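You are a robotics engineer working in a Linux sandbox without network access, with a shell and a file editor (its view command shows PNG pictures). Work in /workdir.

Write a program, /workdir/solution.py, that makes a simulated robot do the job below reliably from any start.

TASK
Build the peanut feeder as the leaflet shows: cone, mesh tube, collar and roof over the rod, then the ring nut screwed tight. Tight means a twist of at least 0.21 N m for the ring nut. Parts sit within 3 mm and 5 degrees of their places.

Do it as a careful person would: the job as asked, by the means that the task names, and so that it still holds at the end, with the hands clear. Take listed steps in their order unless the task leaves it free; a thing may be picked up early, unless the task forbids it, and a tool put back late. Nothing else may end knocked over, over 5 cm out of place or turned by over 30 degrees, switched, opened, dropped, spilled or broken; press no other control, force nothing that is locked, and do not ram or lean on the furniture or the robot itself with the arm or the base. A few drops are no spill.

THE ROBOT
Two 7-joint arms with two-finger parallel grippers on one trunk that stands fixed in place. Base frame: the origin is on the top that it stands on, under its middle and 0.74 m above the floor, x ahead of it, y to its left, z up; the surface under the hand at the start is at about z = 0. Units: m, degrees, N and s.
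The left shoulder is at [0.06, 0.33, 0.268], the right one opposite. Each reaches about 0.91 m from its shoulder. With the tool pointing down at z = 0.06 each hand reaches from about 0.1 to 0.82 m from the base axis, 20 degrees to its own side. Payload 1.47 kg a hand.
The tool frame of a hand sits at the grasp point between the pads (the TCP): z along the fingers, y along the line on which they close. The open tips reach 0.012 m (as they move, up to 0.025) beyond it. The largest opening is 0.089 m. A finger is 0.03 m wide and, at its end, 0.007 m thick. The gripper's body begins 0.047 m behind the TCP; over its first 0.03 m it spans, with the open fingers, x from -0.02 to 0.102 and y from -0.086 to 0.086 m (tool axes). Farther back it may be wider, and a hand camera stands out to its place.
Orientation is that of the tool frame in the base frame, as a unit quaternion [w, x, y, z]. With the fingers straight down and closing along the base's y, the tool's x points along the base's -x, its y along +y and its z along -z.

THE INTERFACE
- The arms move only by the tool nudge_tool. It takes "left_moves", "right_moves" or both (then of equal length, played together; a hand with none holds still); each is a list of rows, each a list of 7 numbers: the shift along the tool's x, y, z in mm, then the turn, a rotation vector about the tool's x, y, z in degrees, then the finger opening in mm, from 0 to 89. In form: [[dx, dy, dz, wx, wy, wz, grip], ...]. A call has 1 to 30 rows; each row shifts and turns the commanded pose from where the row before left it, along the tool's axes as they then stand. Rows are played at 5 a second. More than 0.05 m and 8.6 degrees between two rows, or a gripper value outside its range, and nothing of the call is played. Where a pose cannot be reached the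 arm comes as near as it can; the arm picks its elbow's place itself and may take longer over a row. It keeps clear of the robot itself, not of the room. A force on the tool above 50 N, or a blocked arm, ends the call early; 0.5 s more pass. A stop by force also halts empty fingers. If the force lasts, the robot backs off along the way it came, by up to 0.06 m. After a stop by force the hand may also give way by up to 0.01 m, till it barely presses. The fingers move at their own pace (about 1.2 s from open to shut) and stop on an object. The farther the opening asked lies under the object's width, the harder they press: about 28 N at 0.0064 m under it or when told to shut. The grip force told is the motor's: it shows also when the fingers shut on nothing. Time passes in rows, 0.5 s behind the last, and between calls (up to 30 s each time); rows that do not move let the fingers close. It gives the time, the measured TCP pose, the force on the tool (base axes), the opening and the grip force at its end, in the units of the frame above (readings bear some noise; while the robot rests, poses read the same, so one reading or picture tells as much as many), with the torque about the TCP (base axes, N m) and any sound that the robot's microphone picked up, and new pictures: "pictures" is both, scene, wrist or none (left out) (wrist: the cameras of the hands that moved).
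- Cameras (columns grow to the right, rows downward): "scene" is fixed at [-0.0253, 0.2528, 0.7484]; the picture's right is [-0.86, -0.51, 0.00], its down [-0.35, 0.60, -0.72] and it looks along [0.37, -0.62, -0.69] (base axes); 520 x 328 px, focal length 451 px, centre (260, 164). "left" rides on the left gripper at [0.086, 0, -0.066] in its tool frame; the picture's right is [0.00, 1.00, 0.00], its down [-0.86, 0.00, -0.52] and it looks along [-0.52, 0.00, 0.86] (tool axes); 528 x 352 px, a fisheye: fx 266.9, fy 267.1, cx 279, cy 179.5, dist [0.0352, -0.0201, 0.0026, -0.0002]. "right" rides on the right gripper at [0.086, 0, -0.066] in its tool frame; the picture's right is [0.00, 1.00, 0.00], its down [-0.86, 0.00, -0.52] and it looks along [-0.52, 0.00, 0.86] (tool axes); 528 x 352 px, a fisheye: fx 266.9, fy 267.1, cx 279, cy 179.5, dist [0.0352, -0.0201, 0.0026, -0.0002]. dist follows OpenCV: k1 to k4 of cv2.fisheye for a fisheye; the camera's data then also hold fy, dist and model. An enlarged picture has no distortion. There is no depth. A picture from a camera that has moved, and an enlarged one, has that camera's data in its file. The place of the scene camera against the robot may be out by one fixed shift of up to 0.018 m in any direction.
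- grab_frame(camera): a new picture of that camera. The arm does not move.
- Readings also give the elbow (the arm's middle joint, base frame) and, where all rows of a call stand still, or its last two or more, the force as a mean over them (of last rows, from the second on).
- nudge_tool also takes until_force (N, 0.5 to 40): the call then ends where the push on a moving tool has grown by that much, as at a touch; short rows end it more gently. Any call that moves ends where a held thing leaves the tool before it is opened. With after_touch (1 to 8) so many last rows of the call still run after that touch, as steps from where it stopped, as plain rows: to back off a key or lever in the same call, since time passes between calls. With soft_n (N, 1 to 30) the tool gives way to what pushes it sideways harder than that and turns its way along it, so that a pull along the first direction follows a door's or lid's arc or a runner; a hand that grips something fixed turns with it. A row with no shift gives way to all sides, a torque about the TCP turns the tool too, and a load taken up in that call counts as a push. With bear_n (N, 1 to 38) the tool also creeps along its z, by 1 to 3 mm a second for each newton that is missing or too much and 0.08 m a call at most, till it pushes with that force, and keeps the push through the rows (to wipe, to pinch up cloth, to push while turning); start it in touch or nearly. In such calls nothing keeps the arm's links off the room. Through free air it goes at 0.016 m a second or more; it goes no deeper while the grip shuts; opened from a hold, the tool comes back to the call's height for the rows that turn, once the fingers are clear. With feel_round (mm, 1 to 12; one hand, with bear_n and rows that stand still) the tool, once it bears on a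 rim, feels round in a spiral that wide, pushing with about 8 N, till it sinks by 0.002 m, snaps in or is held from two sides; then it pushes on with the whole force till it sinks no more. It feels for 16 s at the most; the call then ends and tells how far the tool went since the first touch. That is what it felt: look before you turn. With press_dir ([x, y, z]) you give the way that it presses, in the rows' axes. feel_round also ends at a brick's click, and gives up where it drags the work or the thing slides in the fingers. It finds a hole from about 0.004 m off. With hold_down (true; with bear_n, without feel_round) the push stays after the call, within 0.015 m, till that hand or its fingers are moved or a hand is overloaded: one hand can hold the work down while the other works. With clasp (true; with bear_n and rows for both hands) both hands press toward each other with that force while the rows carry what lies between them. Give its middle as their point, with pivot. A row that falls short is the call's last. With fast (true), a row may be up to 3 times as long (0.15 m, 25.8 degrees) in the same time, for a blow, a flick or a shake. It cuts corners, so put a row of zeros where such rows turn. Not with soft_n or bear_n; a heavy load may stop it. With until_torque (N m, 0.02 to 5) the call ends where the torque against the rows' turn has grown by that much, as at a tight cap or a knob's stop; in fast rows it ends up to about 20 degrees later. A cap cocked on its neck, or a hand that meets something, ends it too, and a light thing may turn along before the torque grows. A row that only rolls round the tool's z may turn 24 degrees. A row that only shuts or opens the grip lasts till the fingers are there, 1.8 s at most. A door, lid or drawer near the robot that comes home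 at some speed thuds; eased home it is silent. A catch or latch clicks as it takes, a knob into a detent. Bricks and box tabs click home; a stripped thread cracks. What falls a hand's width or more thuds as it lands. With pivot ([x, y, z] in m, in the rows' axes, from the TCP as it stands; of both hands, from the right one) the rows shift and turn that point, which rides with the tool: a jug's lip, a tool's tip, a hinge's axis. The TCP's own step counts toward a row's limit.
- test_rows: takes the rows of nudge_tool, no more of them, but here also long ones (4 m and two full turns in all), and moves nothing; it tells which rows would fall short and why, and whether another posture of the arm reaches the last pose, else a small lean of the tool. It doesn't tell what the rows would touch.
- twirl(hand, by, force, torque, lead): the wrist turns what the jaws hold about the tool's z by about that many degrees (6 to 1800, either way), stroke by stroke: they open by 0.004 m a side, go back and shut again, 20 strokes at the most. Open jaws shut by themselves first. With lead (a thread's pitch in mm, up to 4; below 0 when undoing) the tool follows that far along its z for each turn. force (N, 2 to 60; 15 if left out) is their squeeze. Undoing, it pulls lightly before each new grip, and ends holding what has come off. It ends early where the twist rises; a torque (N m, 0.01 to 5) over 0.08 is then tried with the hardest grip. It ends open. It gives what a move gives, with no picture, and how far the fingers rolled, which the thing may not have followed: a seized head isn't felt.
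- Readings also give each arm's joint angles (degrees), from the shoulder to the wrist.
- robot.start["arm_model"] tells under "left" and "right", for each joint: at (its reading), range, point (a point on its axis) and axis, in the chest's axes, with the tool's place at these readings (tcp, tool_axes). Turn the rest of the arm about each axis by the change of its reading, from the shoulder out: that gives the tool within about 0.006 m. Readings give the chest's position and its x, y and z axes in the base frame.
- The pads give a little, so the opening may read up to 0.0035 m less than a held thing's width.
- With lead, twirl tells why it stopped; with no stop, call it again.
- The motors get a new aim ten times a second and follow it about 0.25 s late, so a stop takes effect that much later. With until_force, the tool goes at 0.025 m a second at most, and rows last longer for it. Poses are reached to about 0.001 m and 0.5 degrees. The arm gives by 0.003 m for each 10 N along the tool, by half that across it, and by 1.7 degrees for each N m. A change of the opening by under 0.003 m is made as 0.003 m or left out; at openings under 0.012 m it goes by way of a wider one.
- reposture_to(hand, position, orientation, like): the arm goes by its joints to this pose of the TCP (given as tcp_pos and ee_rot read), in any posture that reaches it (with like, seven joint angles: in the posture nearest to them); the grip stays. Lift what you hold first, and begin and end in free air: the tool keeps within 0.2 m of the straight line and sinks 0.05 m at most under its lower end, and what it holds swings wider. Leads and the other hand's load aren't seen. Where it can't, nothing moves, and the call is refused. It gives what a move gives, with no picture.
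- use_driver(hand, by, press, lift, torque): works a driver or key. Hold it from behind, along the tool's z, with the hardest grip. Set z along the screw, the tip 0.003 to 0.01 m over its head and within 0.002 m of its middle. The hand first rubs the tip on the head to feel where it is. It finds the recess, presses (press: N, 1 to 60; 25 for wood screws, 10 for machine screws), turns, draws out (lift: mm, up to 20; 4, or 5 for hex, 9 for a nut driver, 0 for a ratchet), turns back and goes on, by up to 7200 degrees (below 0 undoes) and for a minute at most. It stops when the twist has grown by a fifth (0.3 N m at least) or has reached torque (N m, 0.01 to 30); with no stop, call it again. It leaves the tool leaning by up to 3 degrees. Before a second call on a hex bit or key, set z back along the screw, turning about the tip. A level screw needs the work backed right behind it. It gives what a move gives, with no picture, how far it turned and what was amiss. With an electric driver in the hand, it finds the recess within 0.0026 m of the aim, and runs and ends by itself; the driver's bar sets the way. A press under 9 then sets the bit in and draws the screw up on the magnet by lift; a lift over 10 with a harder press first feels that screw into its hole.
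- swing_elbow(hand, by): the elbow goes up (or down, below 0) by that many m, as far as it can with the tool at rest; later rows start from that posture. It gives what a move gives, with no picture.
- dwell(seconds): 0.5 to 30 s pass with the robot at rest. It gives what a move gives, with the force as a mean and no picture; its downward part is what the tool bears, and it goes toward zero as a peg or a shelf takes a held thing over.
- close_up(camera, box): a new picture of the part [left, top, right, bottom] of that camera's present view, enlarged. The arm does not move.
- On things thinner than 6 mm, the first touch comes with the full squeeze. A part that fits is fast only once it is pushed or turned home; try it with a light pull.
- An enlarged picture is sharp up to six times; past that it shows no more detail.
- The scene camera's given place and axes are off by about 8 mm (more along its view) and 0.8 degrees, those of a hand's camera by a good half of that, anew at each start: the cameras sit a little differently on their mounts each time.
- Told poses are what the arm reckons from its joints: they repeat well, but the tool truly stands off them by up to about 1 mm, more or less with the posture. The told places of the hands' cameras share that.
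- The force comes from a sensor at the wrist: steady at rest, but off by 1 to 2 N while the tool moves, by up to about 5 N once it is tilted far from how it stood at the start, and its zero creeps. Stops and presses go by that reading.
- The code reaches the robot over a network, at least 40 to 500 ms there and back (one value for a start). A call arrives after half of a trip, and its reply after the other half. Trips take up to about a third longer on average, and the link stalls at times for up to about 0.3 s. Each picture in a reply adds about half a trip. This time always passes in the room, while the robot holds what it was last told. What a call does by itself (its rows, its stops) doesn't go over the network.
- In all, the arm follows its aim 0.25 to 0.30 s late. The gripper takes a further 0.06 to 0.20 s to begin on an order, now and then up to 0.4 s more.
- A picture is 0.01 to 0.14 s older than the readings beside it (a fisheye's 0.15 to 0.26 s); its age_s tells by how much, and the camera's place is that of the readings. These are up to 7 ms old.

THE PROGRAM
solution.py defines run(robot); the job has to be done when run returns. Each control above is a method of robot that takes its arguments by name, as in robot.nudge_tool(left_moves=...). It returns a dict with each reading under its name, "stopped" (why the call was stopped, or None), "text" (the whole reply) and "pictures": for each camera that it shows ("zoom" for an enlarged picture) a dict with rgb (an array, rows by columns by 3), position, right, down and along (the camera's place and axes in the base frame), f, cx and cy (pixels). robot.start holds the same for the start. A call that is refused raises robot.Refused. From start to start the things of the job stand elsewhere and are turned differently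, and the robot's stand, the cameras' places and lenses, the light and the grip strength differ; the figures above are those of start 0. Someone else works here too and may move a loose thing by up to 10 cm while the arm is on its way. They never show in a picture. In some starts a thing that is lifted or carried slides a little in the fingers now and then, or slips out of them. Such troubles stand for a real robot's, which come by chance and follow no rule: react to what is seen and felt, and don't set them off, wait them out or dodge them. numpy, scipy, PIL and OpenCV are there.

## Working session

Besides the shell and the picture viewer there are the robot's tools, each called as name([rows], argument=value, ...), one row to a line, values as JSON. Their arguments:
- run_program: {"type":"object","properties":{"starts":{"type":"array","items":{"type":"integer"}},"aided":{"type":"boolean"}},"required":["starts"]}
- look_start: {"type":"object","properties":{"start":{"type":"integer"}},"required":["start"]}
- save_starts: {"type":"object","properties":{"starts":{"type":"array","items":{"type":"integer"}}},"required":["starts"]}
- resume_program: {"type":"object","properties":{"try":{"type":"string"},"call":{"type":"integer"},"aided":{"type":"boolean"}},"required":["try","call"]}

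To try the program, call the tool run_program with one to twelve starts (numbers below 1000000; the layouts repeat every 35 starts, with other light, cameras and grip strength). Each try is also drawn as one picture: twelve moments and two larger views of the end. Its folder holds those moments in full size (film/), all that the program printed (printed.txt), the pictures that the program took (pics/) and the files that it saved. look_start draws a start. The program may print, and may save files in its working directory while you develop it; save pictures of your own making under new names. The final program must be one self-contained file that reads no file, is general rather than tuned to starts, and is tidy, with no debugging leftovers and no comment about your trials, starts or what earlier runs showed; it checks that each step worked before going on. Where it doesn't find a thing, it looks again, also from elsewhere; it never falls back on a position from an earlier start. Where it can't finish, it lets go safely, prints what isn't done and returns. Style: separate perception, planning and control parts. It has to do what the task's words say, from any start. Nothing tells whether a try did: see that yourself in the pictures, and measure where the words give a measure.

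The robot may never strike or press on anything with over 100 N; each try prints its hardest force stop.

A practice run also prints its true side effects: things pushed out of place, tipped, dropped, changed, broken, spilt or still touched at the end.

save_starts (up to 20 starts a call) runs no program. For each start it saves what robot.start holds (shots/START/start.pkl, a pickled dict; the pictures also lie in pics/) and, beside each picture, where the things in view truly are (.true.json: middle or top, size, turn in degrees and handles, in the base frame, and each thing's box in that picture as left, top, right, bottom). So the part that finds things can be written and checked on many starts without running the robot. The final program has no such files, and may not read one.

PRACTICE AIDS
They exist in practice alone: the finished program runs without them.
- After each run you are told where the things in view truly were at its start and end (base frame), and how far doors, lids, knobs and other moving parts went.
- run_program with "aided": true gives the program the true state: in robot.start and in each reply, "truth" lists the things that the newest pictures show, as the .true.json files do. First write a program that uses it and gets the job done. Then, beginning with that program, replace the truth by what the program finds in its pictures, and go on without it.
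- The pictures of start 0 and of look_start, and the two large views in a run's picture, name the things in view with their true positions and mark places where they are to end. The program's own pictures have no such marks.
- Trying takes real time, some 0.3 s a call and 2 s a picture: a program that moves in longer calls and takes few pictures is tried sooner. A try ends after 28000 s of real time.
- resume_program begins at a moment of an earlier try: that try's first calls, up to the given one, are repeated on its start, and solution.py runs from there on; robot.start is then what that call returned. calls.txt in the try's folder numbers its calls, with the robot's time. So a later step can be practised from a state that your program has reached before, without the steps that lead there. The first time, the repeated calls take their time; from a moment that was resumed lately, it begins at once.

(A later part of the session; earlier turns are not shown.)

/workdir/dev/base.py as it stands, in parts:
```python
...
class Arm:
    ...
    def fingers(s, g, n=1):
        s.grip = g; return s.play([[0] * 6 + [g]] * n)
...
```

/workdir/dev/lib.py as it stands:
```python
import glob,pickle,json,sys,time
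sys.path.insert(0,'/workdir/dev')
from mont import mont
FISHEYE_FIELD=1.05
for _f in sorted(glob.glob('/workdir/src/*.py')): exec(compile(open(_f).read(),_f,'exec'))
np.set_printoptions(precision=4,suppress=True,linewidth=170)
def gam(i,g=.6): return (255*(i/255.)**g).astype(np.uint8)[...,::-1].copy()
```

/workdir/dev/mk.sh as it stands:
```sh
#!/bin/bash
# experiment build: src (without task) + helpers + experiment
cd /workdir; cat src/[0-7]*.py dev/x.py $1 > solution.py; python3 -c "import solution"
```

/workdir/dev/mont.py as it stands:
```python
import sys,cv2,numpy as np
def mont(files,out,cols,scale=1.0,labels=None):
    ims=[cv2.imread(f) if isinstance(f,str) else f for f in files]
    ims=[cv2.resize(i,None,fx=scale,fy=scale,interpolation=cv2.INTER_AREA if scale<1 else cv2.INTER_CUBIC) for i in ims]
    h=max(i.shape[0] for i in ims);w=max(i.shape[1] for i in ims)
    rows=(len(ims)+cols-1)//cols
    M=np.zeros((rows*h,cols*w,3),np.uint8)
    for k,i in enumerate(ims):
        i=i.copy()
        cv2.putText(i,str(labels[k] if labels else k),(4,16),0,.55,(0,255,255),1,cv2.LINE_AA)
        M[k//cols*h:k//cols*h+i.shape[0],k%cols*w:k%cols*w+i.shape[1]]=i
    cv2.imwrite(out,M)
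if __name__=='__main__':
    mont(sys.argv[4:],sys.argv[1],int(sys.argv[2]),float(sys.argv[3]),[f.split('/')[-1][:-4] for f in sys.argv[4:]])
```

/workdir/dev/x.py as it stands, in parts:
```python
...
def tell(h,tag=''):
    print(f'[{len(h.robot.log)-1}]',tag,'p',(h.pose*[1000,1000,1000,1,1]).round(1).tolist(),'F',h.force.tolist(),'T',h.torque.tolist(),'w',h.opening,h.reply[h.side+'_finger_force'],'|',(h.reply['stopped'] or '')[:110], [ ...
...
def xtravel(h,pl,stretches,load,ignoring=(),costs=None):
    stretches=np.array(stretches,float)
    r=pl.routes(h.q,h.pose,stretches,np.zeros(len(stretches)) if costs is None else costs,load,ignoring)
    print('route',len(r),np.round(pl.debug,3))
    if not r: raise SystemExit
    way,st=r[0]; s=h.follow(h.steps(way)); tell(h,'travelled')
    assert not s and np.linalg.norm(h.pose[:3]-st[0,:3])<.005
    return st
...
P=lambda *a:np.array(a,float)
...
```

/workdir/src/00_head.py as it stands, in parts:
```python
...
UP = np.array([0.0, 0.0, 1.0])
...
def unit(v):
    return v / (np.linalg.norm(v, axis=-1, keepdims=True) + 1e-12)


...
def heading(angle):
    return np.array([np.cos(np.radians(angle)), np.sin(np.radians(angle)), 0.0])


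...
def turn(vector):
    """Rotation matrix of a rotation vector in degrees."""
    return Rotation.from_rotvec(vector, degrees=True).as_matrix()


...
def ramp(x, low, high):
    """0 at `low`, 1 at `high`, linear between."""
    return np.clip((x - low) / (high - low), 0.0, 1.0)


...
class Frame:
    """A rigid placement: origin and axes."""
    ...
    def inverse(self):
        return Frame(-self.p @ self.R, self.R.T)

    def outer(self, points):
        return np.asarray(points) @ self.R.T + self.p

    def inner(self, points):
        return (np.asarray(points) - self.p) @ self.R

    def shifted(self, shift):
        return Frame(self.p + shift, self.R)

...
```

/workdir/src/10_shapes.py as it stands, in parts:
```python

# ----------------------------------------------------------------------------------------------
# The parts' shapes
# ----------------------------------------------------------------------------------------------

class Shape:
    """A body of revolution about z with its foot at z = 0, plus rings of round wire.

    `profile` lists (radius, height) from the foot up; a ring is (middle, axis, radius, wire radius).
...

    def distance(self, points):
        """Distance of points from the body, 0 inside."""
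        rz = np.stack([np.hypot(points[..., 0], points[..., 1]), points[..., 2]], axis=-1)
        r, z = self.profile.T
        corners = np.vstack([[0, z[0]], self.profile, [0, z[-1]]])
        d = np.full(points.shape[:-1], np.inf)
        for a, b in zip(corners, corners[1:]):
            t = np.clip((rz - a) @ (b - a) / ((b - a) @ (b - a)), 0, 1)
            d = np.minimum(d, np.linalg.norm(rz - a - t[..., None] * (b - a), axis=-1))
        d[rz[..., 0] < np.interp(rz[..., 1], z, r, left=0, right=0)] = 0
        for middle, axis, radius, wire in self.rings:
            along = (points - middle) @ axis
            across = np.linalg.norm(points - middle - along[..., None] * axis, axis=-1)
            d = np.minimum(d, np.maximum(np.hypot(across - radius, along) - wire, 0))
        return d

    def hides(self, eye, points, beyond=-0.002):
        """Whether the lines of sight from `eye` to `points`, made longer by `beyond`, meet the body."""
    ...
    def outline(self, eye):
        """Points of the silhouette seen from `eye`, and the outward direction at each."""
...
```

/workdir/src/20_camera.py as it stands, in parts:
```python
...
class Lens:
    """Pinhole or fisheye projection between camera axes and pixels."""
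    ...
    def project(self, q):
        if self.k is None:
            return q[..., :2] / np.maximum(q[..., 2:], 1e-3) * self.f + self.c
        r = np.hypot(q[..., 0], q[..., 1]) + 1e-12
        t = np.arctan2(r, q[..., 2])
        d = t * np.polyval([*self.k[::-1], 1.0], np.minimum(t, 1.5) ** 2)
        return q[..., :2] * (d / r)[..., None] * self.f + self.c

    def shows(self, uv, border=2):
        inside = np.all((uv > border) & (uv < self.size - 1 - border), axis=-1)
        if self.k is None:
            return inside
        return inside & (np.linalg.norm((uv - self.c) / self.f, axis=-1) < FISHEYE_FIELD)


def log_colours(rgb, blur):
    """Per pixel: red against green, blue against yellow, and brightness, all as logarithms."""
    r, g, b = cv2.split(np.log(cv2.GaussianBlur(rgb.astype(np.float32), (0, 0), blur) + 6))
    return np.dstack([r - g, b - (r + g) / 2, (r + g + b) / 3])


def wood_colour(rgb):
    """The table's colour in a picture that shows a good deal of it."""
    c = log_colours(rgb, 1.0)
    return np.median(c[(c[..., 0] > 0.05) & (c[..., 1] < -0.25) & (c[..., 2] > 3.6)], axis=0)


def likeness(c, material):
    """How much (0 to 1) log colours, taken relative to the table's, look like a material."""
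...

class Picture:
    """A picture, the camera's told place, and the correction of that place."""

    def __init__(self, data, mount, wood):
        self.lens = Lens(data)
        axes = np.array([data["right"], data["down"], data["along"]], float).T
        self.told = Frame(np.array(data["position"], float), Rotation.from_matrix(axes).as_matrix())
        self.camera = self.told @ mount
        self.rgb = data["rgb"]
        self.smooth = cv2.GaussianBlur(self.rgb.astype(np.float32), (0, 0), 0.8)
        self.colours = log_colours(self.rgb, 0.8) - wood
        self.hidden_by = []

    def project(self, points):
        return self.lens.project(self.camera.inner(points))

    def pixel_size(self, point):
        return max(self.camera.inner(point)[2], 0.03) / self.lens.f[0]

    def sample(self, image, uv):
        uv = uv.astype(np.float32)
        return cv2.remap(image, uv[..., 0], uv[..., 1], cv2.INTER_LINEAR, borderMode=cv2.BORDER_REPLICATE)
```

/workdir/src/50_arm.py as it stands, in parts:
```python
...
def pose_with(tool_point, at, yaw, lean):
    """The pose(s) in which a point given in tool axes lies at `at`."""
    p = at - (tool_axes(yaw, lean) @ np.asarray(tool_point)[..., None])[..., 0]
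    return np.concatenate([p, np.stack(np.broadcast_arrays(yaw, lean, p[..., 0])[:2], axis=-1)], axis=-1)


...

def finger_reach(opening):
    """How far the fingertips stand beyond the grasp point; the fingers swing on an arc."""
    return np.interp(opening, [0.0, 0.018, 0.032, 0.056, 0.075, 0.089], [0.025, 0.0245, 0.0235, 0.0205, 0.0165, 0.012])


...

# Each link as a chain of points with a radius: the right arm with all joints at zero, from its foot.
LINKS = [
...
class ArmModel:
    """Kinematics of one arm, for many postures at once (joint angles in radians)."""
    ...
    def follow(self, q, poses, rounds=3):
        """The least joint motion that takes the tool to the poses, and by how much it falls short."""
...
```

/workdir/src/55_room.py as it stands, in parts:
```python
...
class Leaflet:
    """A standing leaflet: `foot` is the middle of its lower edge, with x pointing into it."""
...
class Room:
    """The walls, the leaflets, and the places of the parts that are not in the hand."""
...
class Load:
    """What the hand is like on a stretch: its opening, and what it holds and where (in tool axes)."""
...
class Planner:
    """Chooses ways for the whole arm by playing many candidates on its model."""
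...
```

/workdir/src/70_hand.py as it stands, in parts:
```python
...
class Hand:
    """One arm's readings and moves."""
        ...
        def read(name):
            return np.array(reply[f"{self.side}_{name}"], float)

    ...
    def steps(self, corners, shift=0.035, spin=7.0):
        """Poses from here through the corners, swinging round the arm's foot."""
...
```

View /workdir/dev/a.png

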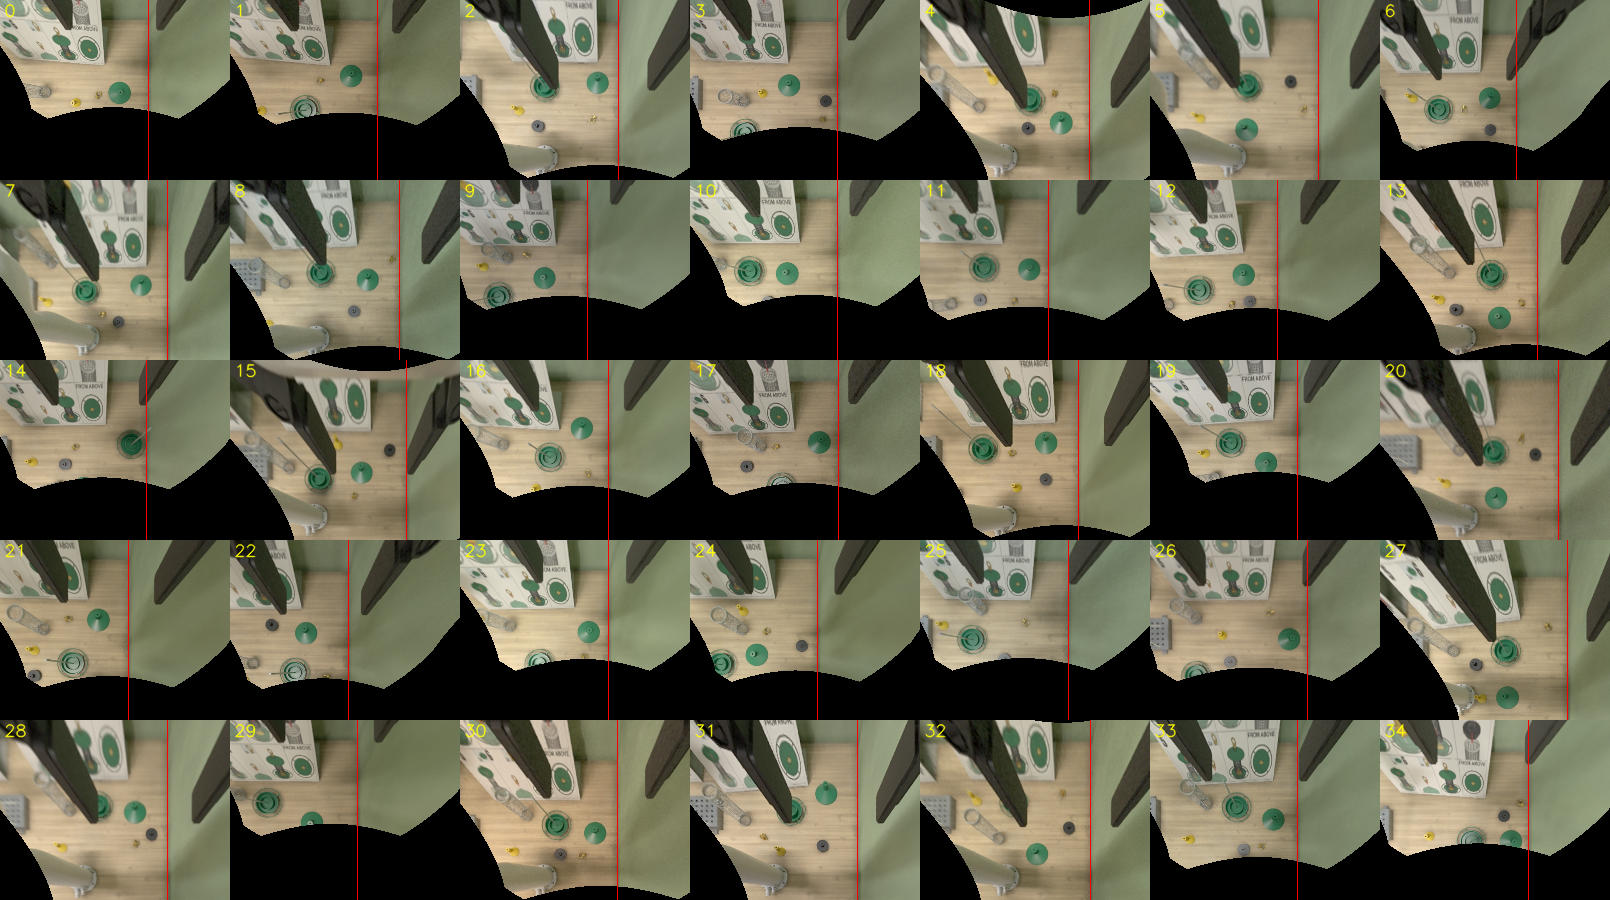

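```bash
cd /workdir && python3 - <<'E'
p='src/50_arm.py'; s=open(p).read()
a=s.index('def finger_reach'); b=s.index('# Each link as a chain')
hand=s[a:b]
s=s[:a]+s[b:]
open(p,'w').write(s)
open('src/17_gripper.py','w').write('''

# ----------------------------------------------------------------------------------------------
# The gripper's shape, in tool axes
# ----------------------------------------------------------------------------------------------

'''+hand.replace("[0.0, 0.018, 0.032, 0.056, 0.075, 0.089], [0.025, 0.0245, 0.0235, 0.0205, 0.0165, 0.012]","[0.0, 0.018, 0.032, 0.042, 0.056, 0.075, 0.089],\n                     [0.0245, 0.025, 0.0246, 0.0237, 0.0214, 0.0168, 0.012]").rstrip()+'''


def finger_boxes(opening, margin):
    """Point clouds of the boxes that cover the fingers."""
    half, tip = opening / 2, finger_reach(opening)
    for side, (wide, thick, back, front) in itertools.product(
            (-1, 1), ((0.015, 0.0075, -0.045, 0.0), (0.015, 0.014, -0.06, -0.015), (0.019, 0.04, -0.075, -0.036))):
        yield np.array(list(itertools.product(
            np.linspace(-wide - margin, wide + margin, 3),
            side * np.linspace(half - margin, half + thick + margin, 3),
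            np.linspace(tip + back, tip + front + margin, 4))))
''')
p='src/20_camera.py'; s=open(p).read()
a=s.index('class Picture:')
s=s[:a]+'''class Picture:
    """A picture with the camera's told place and the corrected one."""

    def __init__(self, data, mount, wood):
        self.lens = Lens(data)
        axes = np.array([data["right"], data["down"], data["along"]], float).T
        self.told = Frame(np.array(data["position"], float), Rotation.from_matrix(axes).as_matrix())
        self.camera = self.told @ mount
        self.rgb = data["rgb"]
        self.smooth = cv2.GaussianBlur(self.rgb.astype(np.float32), (0, 0), 0.8)
        self.colours = log_colours(self.rgb, 0.8) - wood.astype(np.float32)
        self.free = self.lens.shows(np.moveaxis(np.indices(self.lens.size), 0, -1)).T.astype(np.float32, order="C")
        self.materials = {}

    def project(self, points):
        return self.lens.project(self.camera.inner(points))

    def pixel_size(self, point):
        return max(np.linalg.norm(self.camera.inner(point)), 0.03) / self.lens.f[0]

    def cover(self, points):
        """Leave out the pixels behind the hull of these points."""
        uv = np.clip(self.project(points), -1e4, 1e4)
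        cv2.fillConvexPoly(self.free, cv2.convexHull(np.round(uv).astype(np.int32)), 0.0)

    def material(self, name):
        if name not in self.materials:
            self.materials[name] = likeness(self.colours, name).astype(np.float32)
        return self.materials[name]

    @staticmethod
    def sample(image, uv):
        uv = np.clip(uv, -1e4, 1e4).astype(np.float32)
        return cv2.remap(image, uv[..., 0], uv[..., 1], cv2.INTER_LINEAR)
'''
s=s.replace('''            return q[..., :2] / np.maximum(q[..., 2:], 1e-3) * self.f + self.c''','''            return q[..., :2] / np.maximum(q[..., 2:], 1e-4) * self.f + self.c''')
open(p,'w').write(s)
E
cat > src/30_fit.py <<'E'


# ----------------------------------------------------------------------------------------------
# Perception: fitting outlines to pictures
# ----------------------------------------------------------------------------------------------

@dataclass
class Thing:
    """Shapes, each at a height above a common place, whose place a fit may change.

    `doubt` says by how much: three shifts and three turns, about the axes `axes`.
    """
    layers: list
    place: Frame
    doubt: tuple
    axes: np.ndarray = field(default_factory=lambda: np.eye(3))
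    measured: tuple = None
    match: float = 0.0
    in_view: float = 0.0

    def bodies(self):
        return [(shape, self.place @ Frame(height * UP)) for shape, height in self.layers]


def visible_outline(picture, shape, place, others):
    """The outline's unhidden points and their outward directions, and their share of the whole."""
    points, outward = shape.outline(place.inner(picture.camera.p))
    points, outward = place.outer(points), outward @ place.R.T
    seen = picture.sample(picture.free, picture.project(points)[None])[0] > 0.99
    for other, frame in others:
        seen &= ~other.hides(frame.inner(picture.camera.p), frame.inner(points))
    return points[seen], outward[seen], seen.mean()


def find_edges(picture, material, uv, normals, reach):
    """How many pixels along each normal the material ends, and how clearly (0 to 1)."""
    offsets = np.arange(-reach - 3, reach + 3.01, 0.5)
    line = uv[:, None] + offsets[:, None] * normals[:, None]
    like, rgb = picture.sample(picture.material(material), line), picture.sample(picture.smooth, line)
    step = np.linalg.norm(rgb[:, 8:-4] - rgb[:, 4:-8], axis=-1)
    step /= np.linalg.norm(rgb, axis=-1).mean(axis=1, keepdims=True) + 30
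    inside = np.maximum(like[:, :-12], like[:, 3:-9])
    ends = np.clip(inside - 0.8 * like[:, 12:], 0, 1) * picture.sample(picture.free, line[:, 12:])
    peak = (step[:, 1:-1] >= step[:, :-2]) & (step[:, 1:-1] > step[:, 2:])
    score = peak * np.sqrt(step[:, 1:-1]) * ends[:, 1:-1]
    best = np.argmax(score * (1 - 0.4 * np.abs(offsets[7:-7]) / reach), axis=1)
    row = np.arange(len(uv))
    a, b, c = (step[row, best + k] for k in range(3))
    offset = offsets[best + 7] + 0.5 * np.clip(0.5 * (a - c) / np.minimum(a - 2 * b + c, -1e-9), -1, 1)
    return offset, ramp(score[row, best], 0.03, 0.15)


class Fit:
    """Moves things, and if wanted the camera's mount, till their outlines lie on the pictures' edges.

    Unknowns: the mount (6); for each picture the arm's error (3) and a bias of its edges (1);
    for each thing its place (6). Turns are in radians here.
    """

    def __init__(self, things, pictures, mount, certainty=None, obstacles=()):
        self.things, self.pictures, self.mount, self.obstacles = things, pictures, mount, list(obstacles)
        self.first_places = [thing.place for thing in things]
        arm_error = 1e-6 if certainty is None else 4e-4
        doubts = np.concatenate([np.full(6, 1e-6)] + [[arm_error] * 3 + [0.25]] * len(pictures)
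                                + [np.array(thing.doubt) * np.repeat([1, np.pi / 180], 3) + 1e-6 for thing in things])
        self.prior = np.diag(doubts ** -2.0)
        if certainty is not None:
            self.prior[:6, :6] = certainty
        self.x = np.zeros(len(doubts))
        self.information = self.prior

    def picture_columns(self, k):
        return slice(6 + 4 * k, 10 + 4 * k)

    def thing_columns(self, k):
        first = 6 + 4 * len(self.pictures) + 6 * k
        return slice(first, first + 6)

    @property
    def new_mount(self):
        return self.mount @ Frame(self.x[:3], turn(np.degrees(self.x[3:6])))

    @property
    def new_certainty(self):
        return np.linalg.inv(np.linalg.inv(self.information)[:6, :6])

    def apply(self):
        for k, picture in enumerate(self.pictures):
            picture.camera = (picture.told @ self.new_mount).shifted(self.x[self.picture_columns(k)][:3])
        for k, (thing, first) in enumerate(zip(self.things, self.first_places)):
            shift, spin = self.x[self.thing_columns(k)].reshape(2, 3) @ thing.axes.T
            thing.place = Frame(first.p + shift, turn(np.degrees(spin)) @ first.R)

    def sightings(self, reach):
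        """For each outline in each picture: the thing, its share in view, and linear equations."""
        bodies = [(k, shape, frame) for k, thing in enumerate(self.things) for shape, frame in thing.bodies()]
        for (j, picture), (k, shape, frame) in itertools.product(enumerate(self.pictures), bodies):
            thing, camera = self.things[k], picture.camera
            if thing.measured and shape not in thing.measured:
                continue
            others = [(s, f) for _, s, f in bodies if f is not frame] + self.obstacles
            points, outward, share = visible_outline(picture, shape, frame, others)
            if len(points) < 10:
                continue
            uv = picture.project(points)
            normals = unit(picture.project(points + 1e-4 * outward) - uv)
            pixel = picture.pixel_size(frame.p)
            offsets, weights = find_edges(picture, shape.material, uv, normals, max(np.ceil(reach / pixel), 2))
            slope = np.stack([np.sum((picture.project(points + 1e-5 * e) - uv) * normals, axis=1) / 1e-5
                              for e in np.eye(3)], axis=1)
            A = np.zeros((len(points), len(self.x)))
            A[:, :6] = -np.hstack([slope @ camera.R, np.cross(points - camera.p, slope) @ camera.R])
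            A[:, self.picture_columns(j)] = np.column_stack([-slope, np.ones(len(points))])
            A[:, self.thing_columns(k)] = np.hstack([slope @ thing.axes, np.cross(points - thing.place.p, slope) @ thing.axes])
            offsets = offsets + A @ self.x - self.x[self.picture_columns(j)][3]
            yield k, share, A, offsets, weights, np.full(len(points), pixel)

    def run(self, reaches):
        for thing in self.things:
            thing.match = thing.in_view = 0.0
        for reach in reaches:
            self.apply()
            found = list(self.sightings(reach))
            if not found:
                return self
            owners = np.concatenate([np.full(len(f[3]), f[0]) for f in found])
            A, offsets, weights, pixels = (np.concatenate([f[i] for f in found]) for i in range(2, 6))
            fine = np.maximum(2e-4 / pixels, 0.5)
            for tolerance in np.geomspace(np.maximum(0.7 * reach / pixels, fine), np.maximum(0.12 * reach / pixels, fine), 8):
                w = 0.3 * weights / (1 + ((A @ self.x - offsets) / tolerance) ** 2) ** 2 / tolerance ** 2
                self.information = self.prior + (A.T * w) @ A
                self.x = np.linalg.solve(self.information, (A.T * w) @ offsets)
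            close = np.abs(A @ self.x - offsets) < np.maximum(6e-4 / pixels, 0.9)
            for k, thing in enumerate(self.things):
                thing.match = np.sum((weights * close)[owners == k]) / max(np.sum(owners == k), 1)
                thing.in_view = max([f[1] for f in found if f[0] == k], default=0.0)
        self.apply()
        return self
E
cat > src/35_table.py <<'E'


# ----------------------------------------------------------------------------------------------
# Perception: the table and what stands round it
# ----------------------------------------------------------------------------------------------

CELL = 0.005
GRID_X, GRID_Y = np.arange(-0.1, 0.9, CELL), np.arange(-1.1, 0.5, CELL)
GRID = np.stack(np.broadcast_arrays(GRID_X[:, None], GRID_Y[None], 0.0), axis=-1)


def from_above(pictures, material):
    """Per picture, maps of the table's plane: where it shows the material, and where it shows at all."""
    uvs = [picture.project(GRID) for picture in pictures]
    seen = np.array([picture.sample(picture.free, uv) for picture, uv in zip(pictures, uvs)])
    return seen * np.array([p.sample(p.material(material), uv) for p, uv in zip(pictures, uvs)]), seen


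def table_edge(wood, seen, positions, plausible):
    """Where the wood begins along the maps' second axis, or None."""
    amount, share = wood.sum(axis=0) * CELL, wood.sum(axis=0) / (seen.sum(axis=0) + 0.2)
    before = np.repeat([1 / 6, 0], 6)
    rise = np.correlate(amount, before[::-1] - before, "same") * (1 - np.correlate(share, before, "same")) ** 2
    best = np.argmax(rise * plausible)
    return positions[best - 1:best + 1].mean() if rise[best] > 0.04 else None


def right_edge(pictures):
    wood, seen = (m.max(axis=0)[(GRID_X > 0) & (GRID_X < 0.55)] for m in from_above(pictures, "wood"))
    return table_edge(wood, seen, GRID_Y, (GRID_Y < -0.4) & (GRID_Y > -1.05))
E
cat > src/75_eyes.py <<'E'


class Eyes:
    """The hand's camera: takes pictures and keeps the correction of its mount."""

    def __init__(self, robot, hand):
        self.robot, self.hand = robot, hand
        data = robot.start["pictures"][hand.side]
        self.wood = wood_colour(data["rgb"])
        self.mount = Frame(np.zeros(3))
        self.certainty = np.diag(np.repeat([0.006, np.radians(0.8)], 3) ** -2.0)
        self.first = self.develop(data)
        self.told_in_hand = hand.frame.inverse() @ self.first.told

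    def develop(self, data):
        picture = Picture(data, self.mount, self.wood)
        margin = 0.0006 + 2 * np.sqrt(np.linalg.inv(self.certainty).diagonal()[:3].max())
        for box in finger_boxes(self.hand.opening, min(margin, 0.007)):
            picture.cover(self.hand.frame.outer(box))
        return picture

    @property
    def in_hand(self):
        return self.told_in_hand @ self.mount

    def picture(self):
        return self.develop(self.robot.grab_frame(camera=self.hand.side)["pictures"][self.hand.side])

    def close_up(self, bodies, margin):
        """An enlarged picture that takes in the bodies, given as (shape, place)."""
        lens = self.first.lens
        points = np.vstack([place.outer(shape.hull(margin)) for shape, place in bodies])
        uv = np.clip(lens.project((self.hand.frame @ self.in_hand).inner(points)), 0, lens.size)
        size = np.clip(np.ptp(uv, axis=0).max(), 60, lens.size.min())
        corner = np.clip((uv.min(axis=0) + uv.max(axis=0) - size) / 2, 0, lens.size - size)
        reply = self.robot.close_up(camera=self.hand.side, box=[int(v) for v in (*corner, *(corner + size))])
        return self.develop(reply["pictures"]["zoom"])

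    def aim_at(self, point, distance, yaw, lean):
        """The pose(s) from which the camera looks at a point."""
        return pose_with(self.in_hand.outer([0, 0, distance]), point, yaw, lean)
E
python3 - <<'E'
p='/workdir/src/10_shapes.py'; s=open(p).read()
s=s.replace('''    def distance(self, points):''','''    def hull(self, margin=0.0):
        """Points round the body, `margin` away from it."""
        circles = [(r, z) for r, z in self.profile] + [(self.radius, middle[2] + way * (wire + r * (1 - axis[2])))
                                                       for middle, axis, r, wire in self.rings for way in (-1, 1)]
        return np.array([(r + margin) * heading(angle) + (z + margin * (2 * z / self.height - 1)) * UP
                         for r, z in circles for angle in range(0, 360, 20)])

    def distance(self, points):''',1)
open(p,'w').write(s)
E
sed -i '/^FISHEYE_FIELD=/d' dev/lib.py
cat > dev/e12.py <<'E'
def main(robot):
    A=ArmModel(robot.start,'right'); h=Hand(robot,'right',A); l=Hand(robot,'left',ArmModel(robot.start,'left'))
    eyes=Eyes(robot,h); wall=right_edge([eyes.first])
    l.follow(l.steps([l.pose+[0,0,max(.33-l.pose[2],0),0,0],P(.30,.45,.36,200,0)])); tell(l)
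    room=Room(wall,.6,[Leaflet(Frame(P(.42,0,0)),2.0)]); pl=Planner(A,room)
    for target,yaw in ((P(.26,wall+.16,0),-90),(P(.36,wall/2+.03,0),0),(P(.28,-.02,0),90)):
        C=list(itertools.product((0,-25,25,-50,50),(-31,-20,-10),(.48,.42),(0,.05,-.05)))
        S=np.array([[eyes.aim_at(target+[dx,0,0],d,yaw+dy,le)] for dy,le,d,dx in C])
        cost=np.array([abs(dy)/50+abs(le+31)/25+(.48-d)*5+abs(dx)*8 for dy,le,d,dx in C])
        xtravel(h,pl,S,Load(h.opening),costs=cost); print(np.degrees(h.q).round())
        robot.grab_frame(camera='right')
E
dev/mk.sh dev/e12.py; for s in 22 27 29 4 9; do python3 dev/fake.py $s | cut -c1-70 | tr '\n' ' '; echo; done
```

```text
[1]  p [300.0, 450.0, 360.0, 200.0, -0.0] F [0.0, 0.0, 0.0] T [0.0, 0. route 184 [0.019   inf] [2] travelled p [260.9, -299.0, 378.6, -90.0, -31.0] F [0.0, 0.0, 0.0] [-23. -59.  34. 132.  -3. 100.  86.] route 170 [0.082   inf] [4] travelled p [385.9, -188.7, 378.6, -50.0, -31.0] F [0.0, 0.0, 0.0] [-17. -41.  42. 124.  -3.  77.  70.] route 70 [0.067   inf] [6] travelled p [279.1, 79.7, 367.3, 90.0, -10.0] F [0.0, 0.0, 0.0] T  [ 26. -11.  29. 107.  11.  75. -37.] cpu 0.7896265983581543 
[1]  p [300.0, 450.0, 360.0, 200.0, 0.0] F [0.0, 0.0, 0.0] T [0.0, 0.0 route 182 [0.017   inf] [2] travelled p [260.4, -645.8, 378.8, -90.0, -31.0] F [0.0, 0.0, 0.0] [-54. -40.   6. 136. -19.  60.  47.] route 192 [0.086   inf] [4] travelled p [323.3, -390.9, 378.8, -0.0, -31.0] F [0.0, 0.0, 0.0]  [ -7. -67.  -7. 149.  -1.  67. -11.] route 192 [0.086   inf] [6] travelled p [279.6, -56.7, 378.8, 90.0, -31.0] F [0.0, 0.0, 0.0] T [ 46. -42.  -7. 137.  20.  65. -55.] cpu 0.8075196743011475 
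[1]  p [300.0, 450.0, 360.0, 200.0, 0.0] F [0.0, 0.0, 0.0] T [0.0, 0.0 route 184 [0.041   inf] [2] travelled p [260.7, -343.4, 378.8, -90.0, -31.0] F [0.0, 0.0, 0.0] [-23. -59.  28. 136.  -7.  97.  82.] route 166 [0.04  inf] [4] travelled p [443.9, -240.5, 379.3, 0.0, -20.0] F [0.0, 0.0, 0.0] T [  7. -32.   7. 127.  -1.  65.  13.] route 96 [0.044   inf] [6] travelled p [279.3, 13.9, 379.3, 90.0, -20.0] F [0.0, 0.0, 0.0] T  [ 42. -26.   7. 123.  17.  69. -46.] cpu 0.7869129180908203 
[1]  p [300.0, 450.0, 360.0, 200.0, 0.0] F [0.0, 0.0, 0.0] T [0.0, 0.0 route 140 [0.033   inf] [2] travelled p [259.2, -554.3, 378.5, -90.0, -31.0] F [0.0, 0.0, 0.0] [-54. -54.  15. 142. -11.  70.  49.] route 192 [0.056   inf] [4] travelled p [321.8, -347.1, 378.5, -0.0, -31.0] F [0.0, 0.0, 0.0]  [ -5. -69.  -1. 150.   2.  68.  -6.] route 192 [0.083   inf] [6] travelled p [280.8, -58.2, 378.5, 90.0, -31.0] F [0.0, 0.0, 0.0] T [ 46. -42.  -6. 137.  21.  66. -55.] cpu 0.8825645446777344 
[1]  p [300.0, 450.0, 360.0, 200.0, 0.0] F [0.0, 0.0, 0.0] T [0.0, 0.0 route 184 [0.024   inf] [2] travelled p [259.9, -341.9, 378.3, -90.0, -31.0] F [0.0, 0.0, 0.0] [-23. -60.  28. 136.  -7.  97.  82.] route 166 [0.04  inf] [4] travelled p [457.6, -241.4, 367.8, -0.0, -10.0] F [0.0, 0.0, 0.0]  [  5. -22.   7. 118.   1.  74.  12.] route 120 [0.04  inf] [6] travelled p [280.1, 12.3, 379.1, 90.0, -20.0] F [0.0, 0.0, 0.0] T  [ 36. -27.  11. 123.  20.  70. -48.] cpu 0.7827036380767822 
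```

```bash
cd /workdir && cat > dev/t_left.py <<'E'
exec(open('/workdir/dev/lib.py').read())
ims=[]
for s in (27,7,15,20,22,4):
    d=pickle.load(open(f'shots/{s}/start.pkl','rb')); data=d['pictures']['left']
    pic=Picture(data,Frame(np.zeros(3)),wood_colour(data['rgb']))
    im=gam(pic.rgb)
    for y in (.3,.4,.5,.6):
        uv=pic.project(np.array([[x,y,0] for x in np.linspace(.1,.8,15)])); cv2.polylines(im,[uv.astype(np.int32)],False,(0,0,255),1)
    ims.append(im[:,200:])
mont(ims,'dev/a.png',6,.8,(27,7,15,20,22,4))
E
rm -f dev/a.png; python3 dev/t_left.py
```

```text
(no output)
```

View /workdir/dev/a.png

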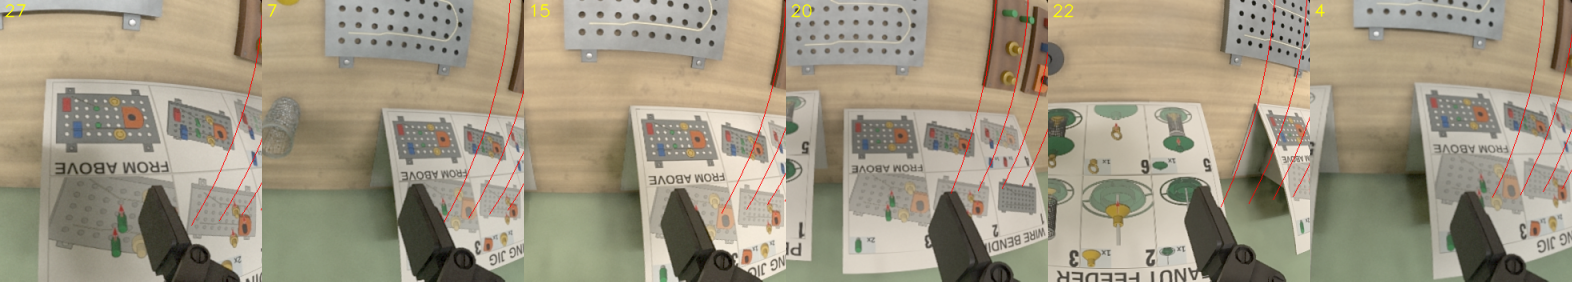

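```bash
cd /workdir && sed -i 's/P(.30,.45,.36,200,0)/P(.35,.33,.36,200,0)/' dev/e12.py && dev/mk.sh dev/e12.py
```

```text
(no output)
```

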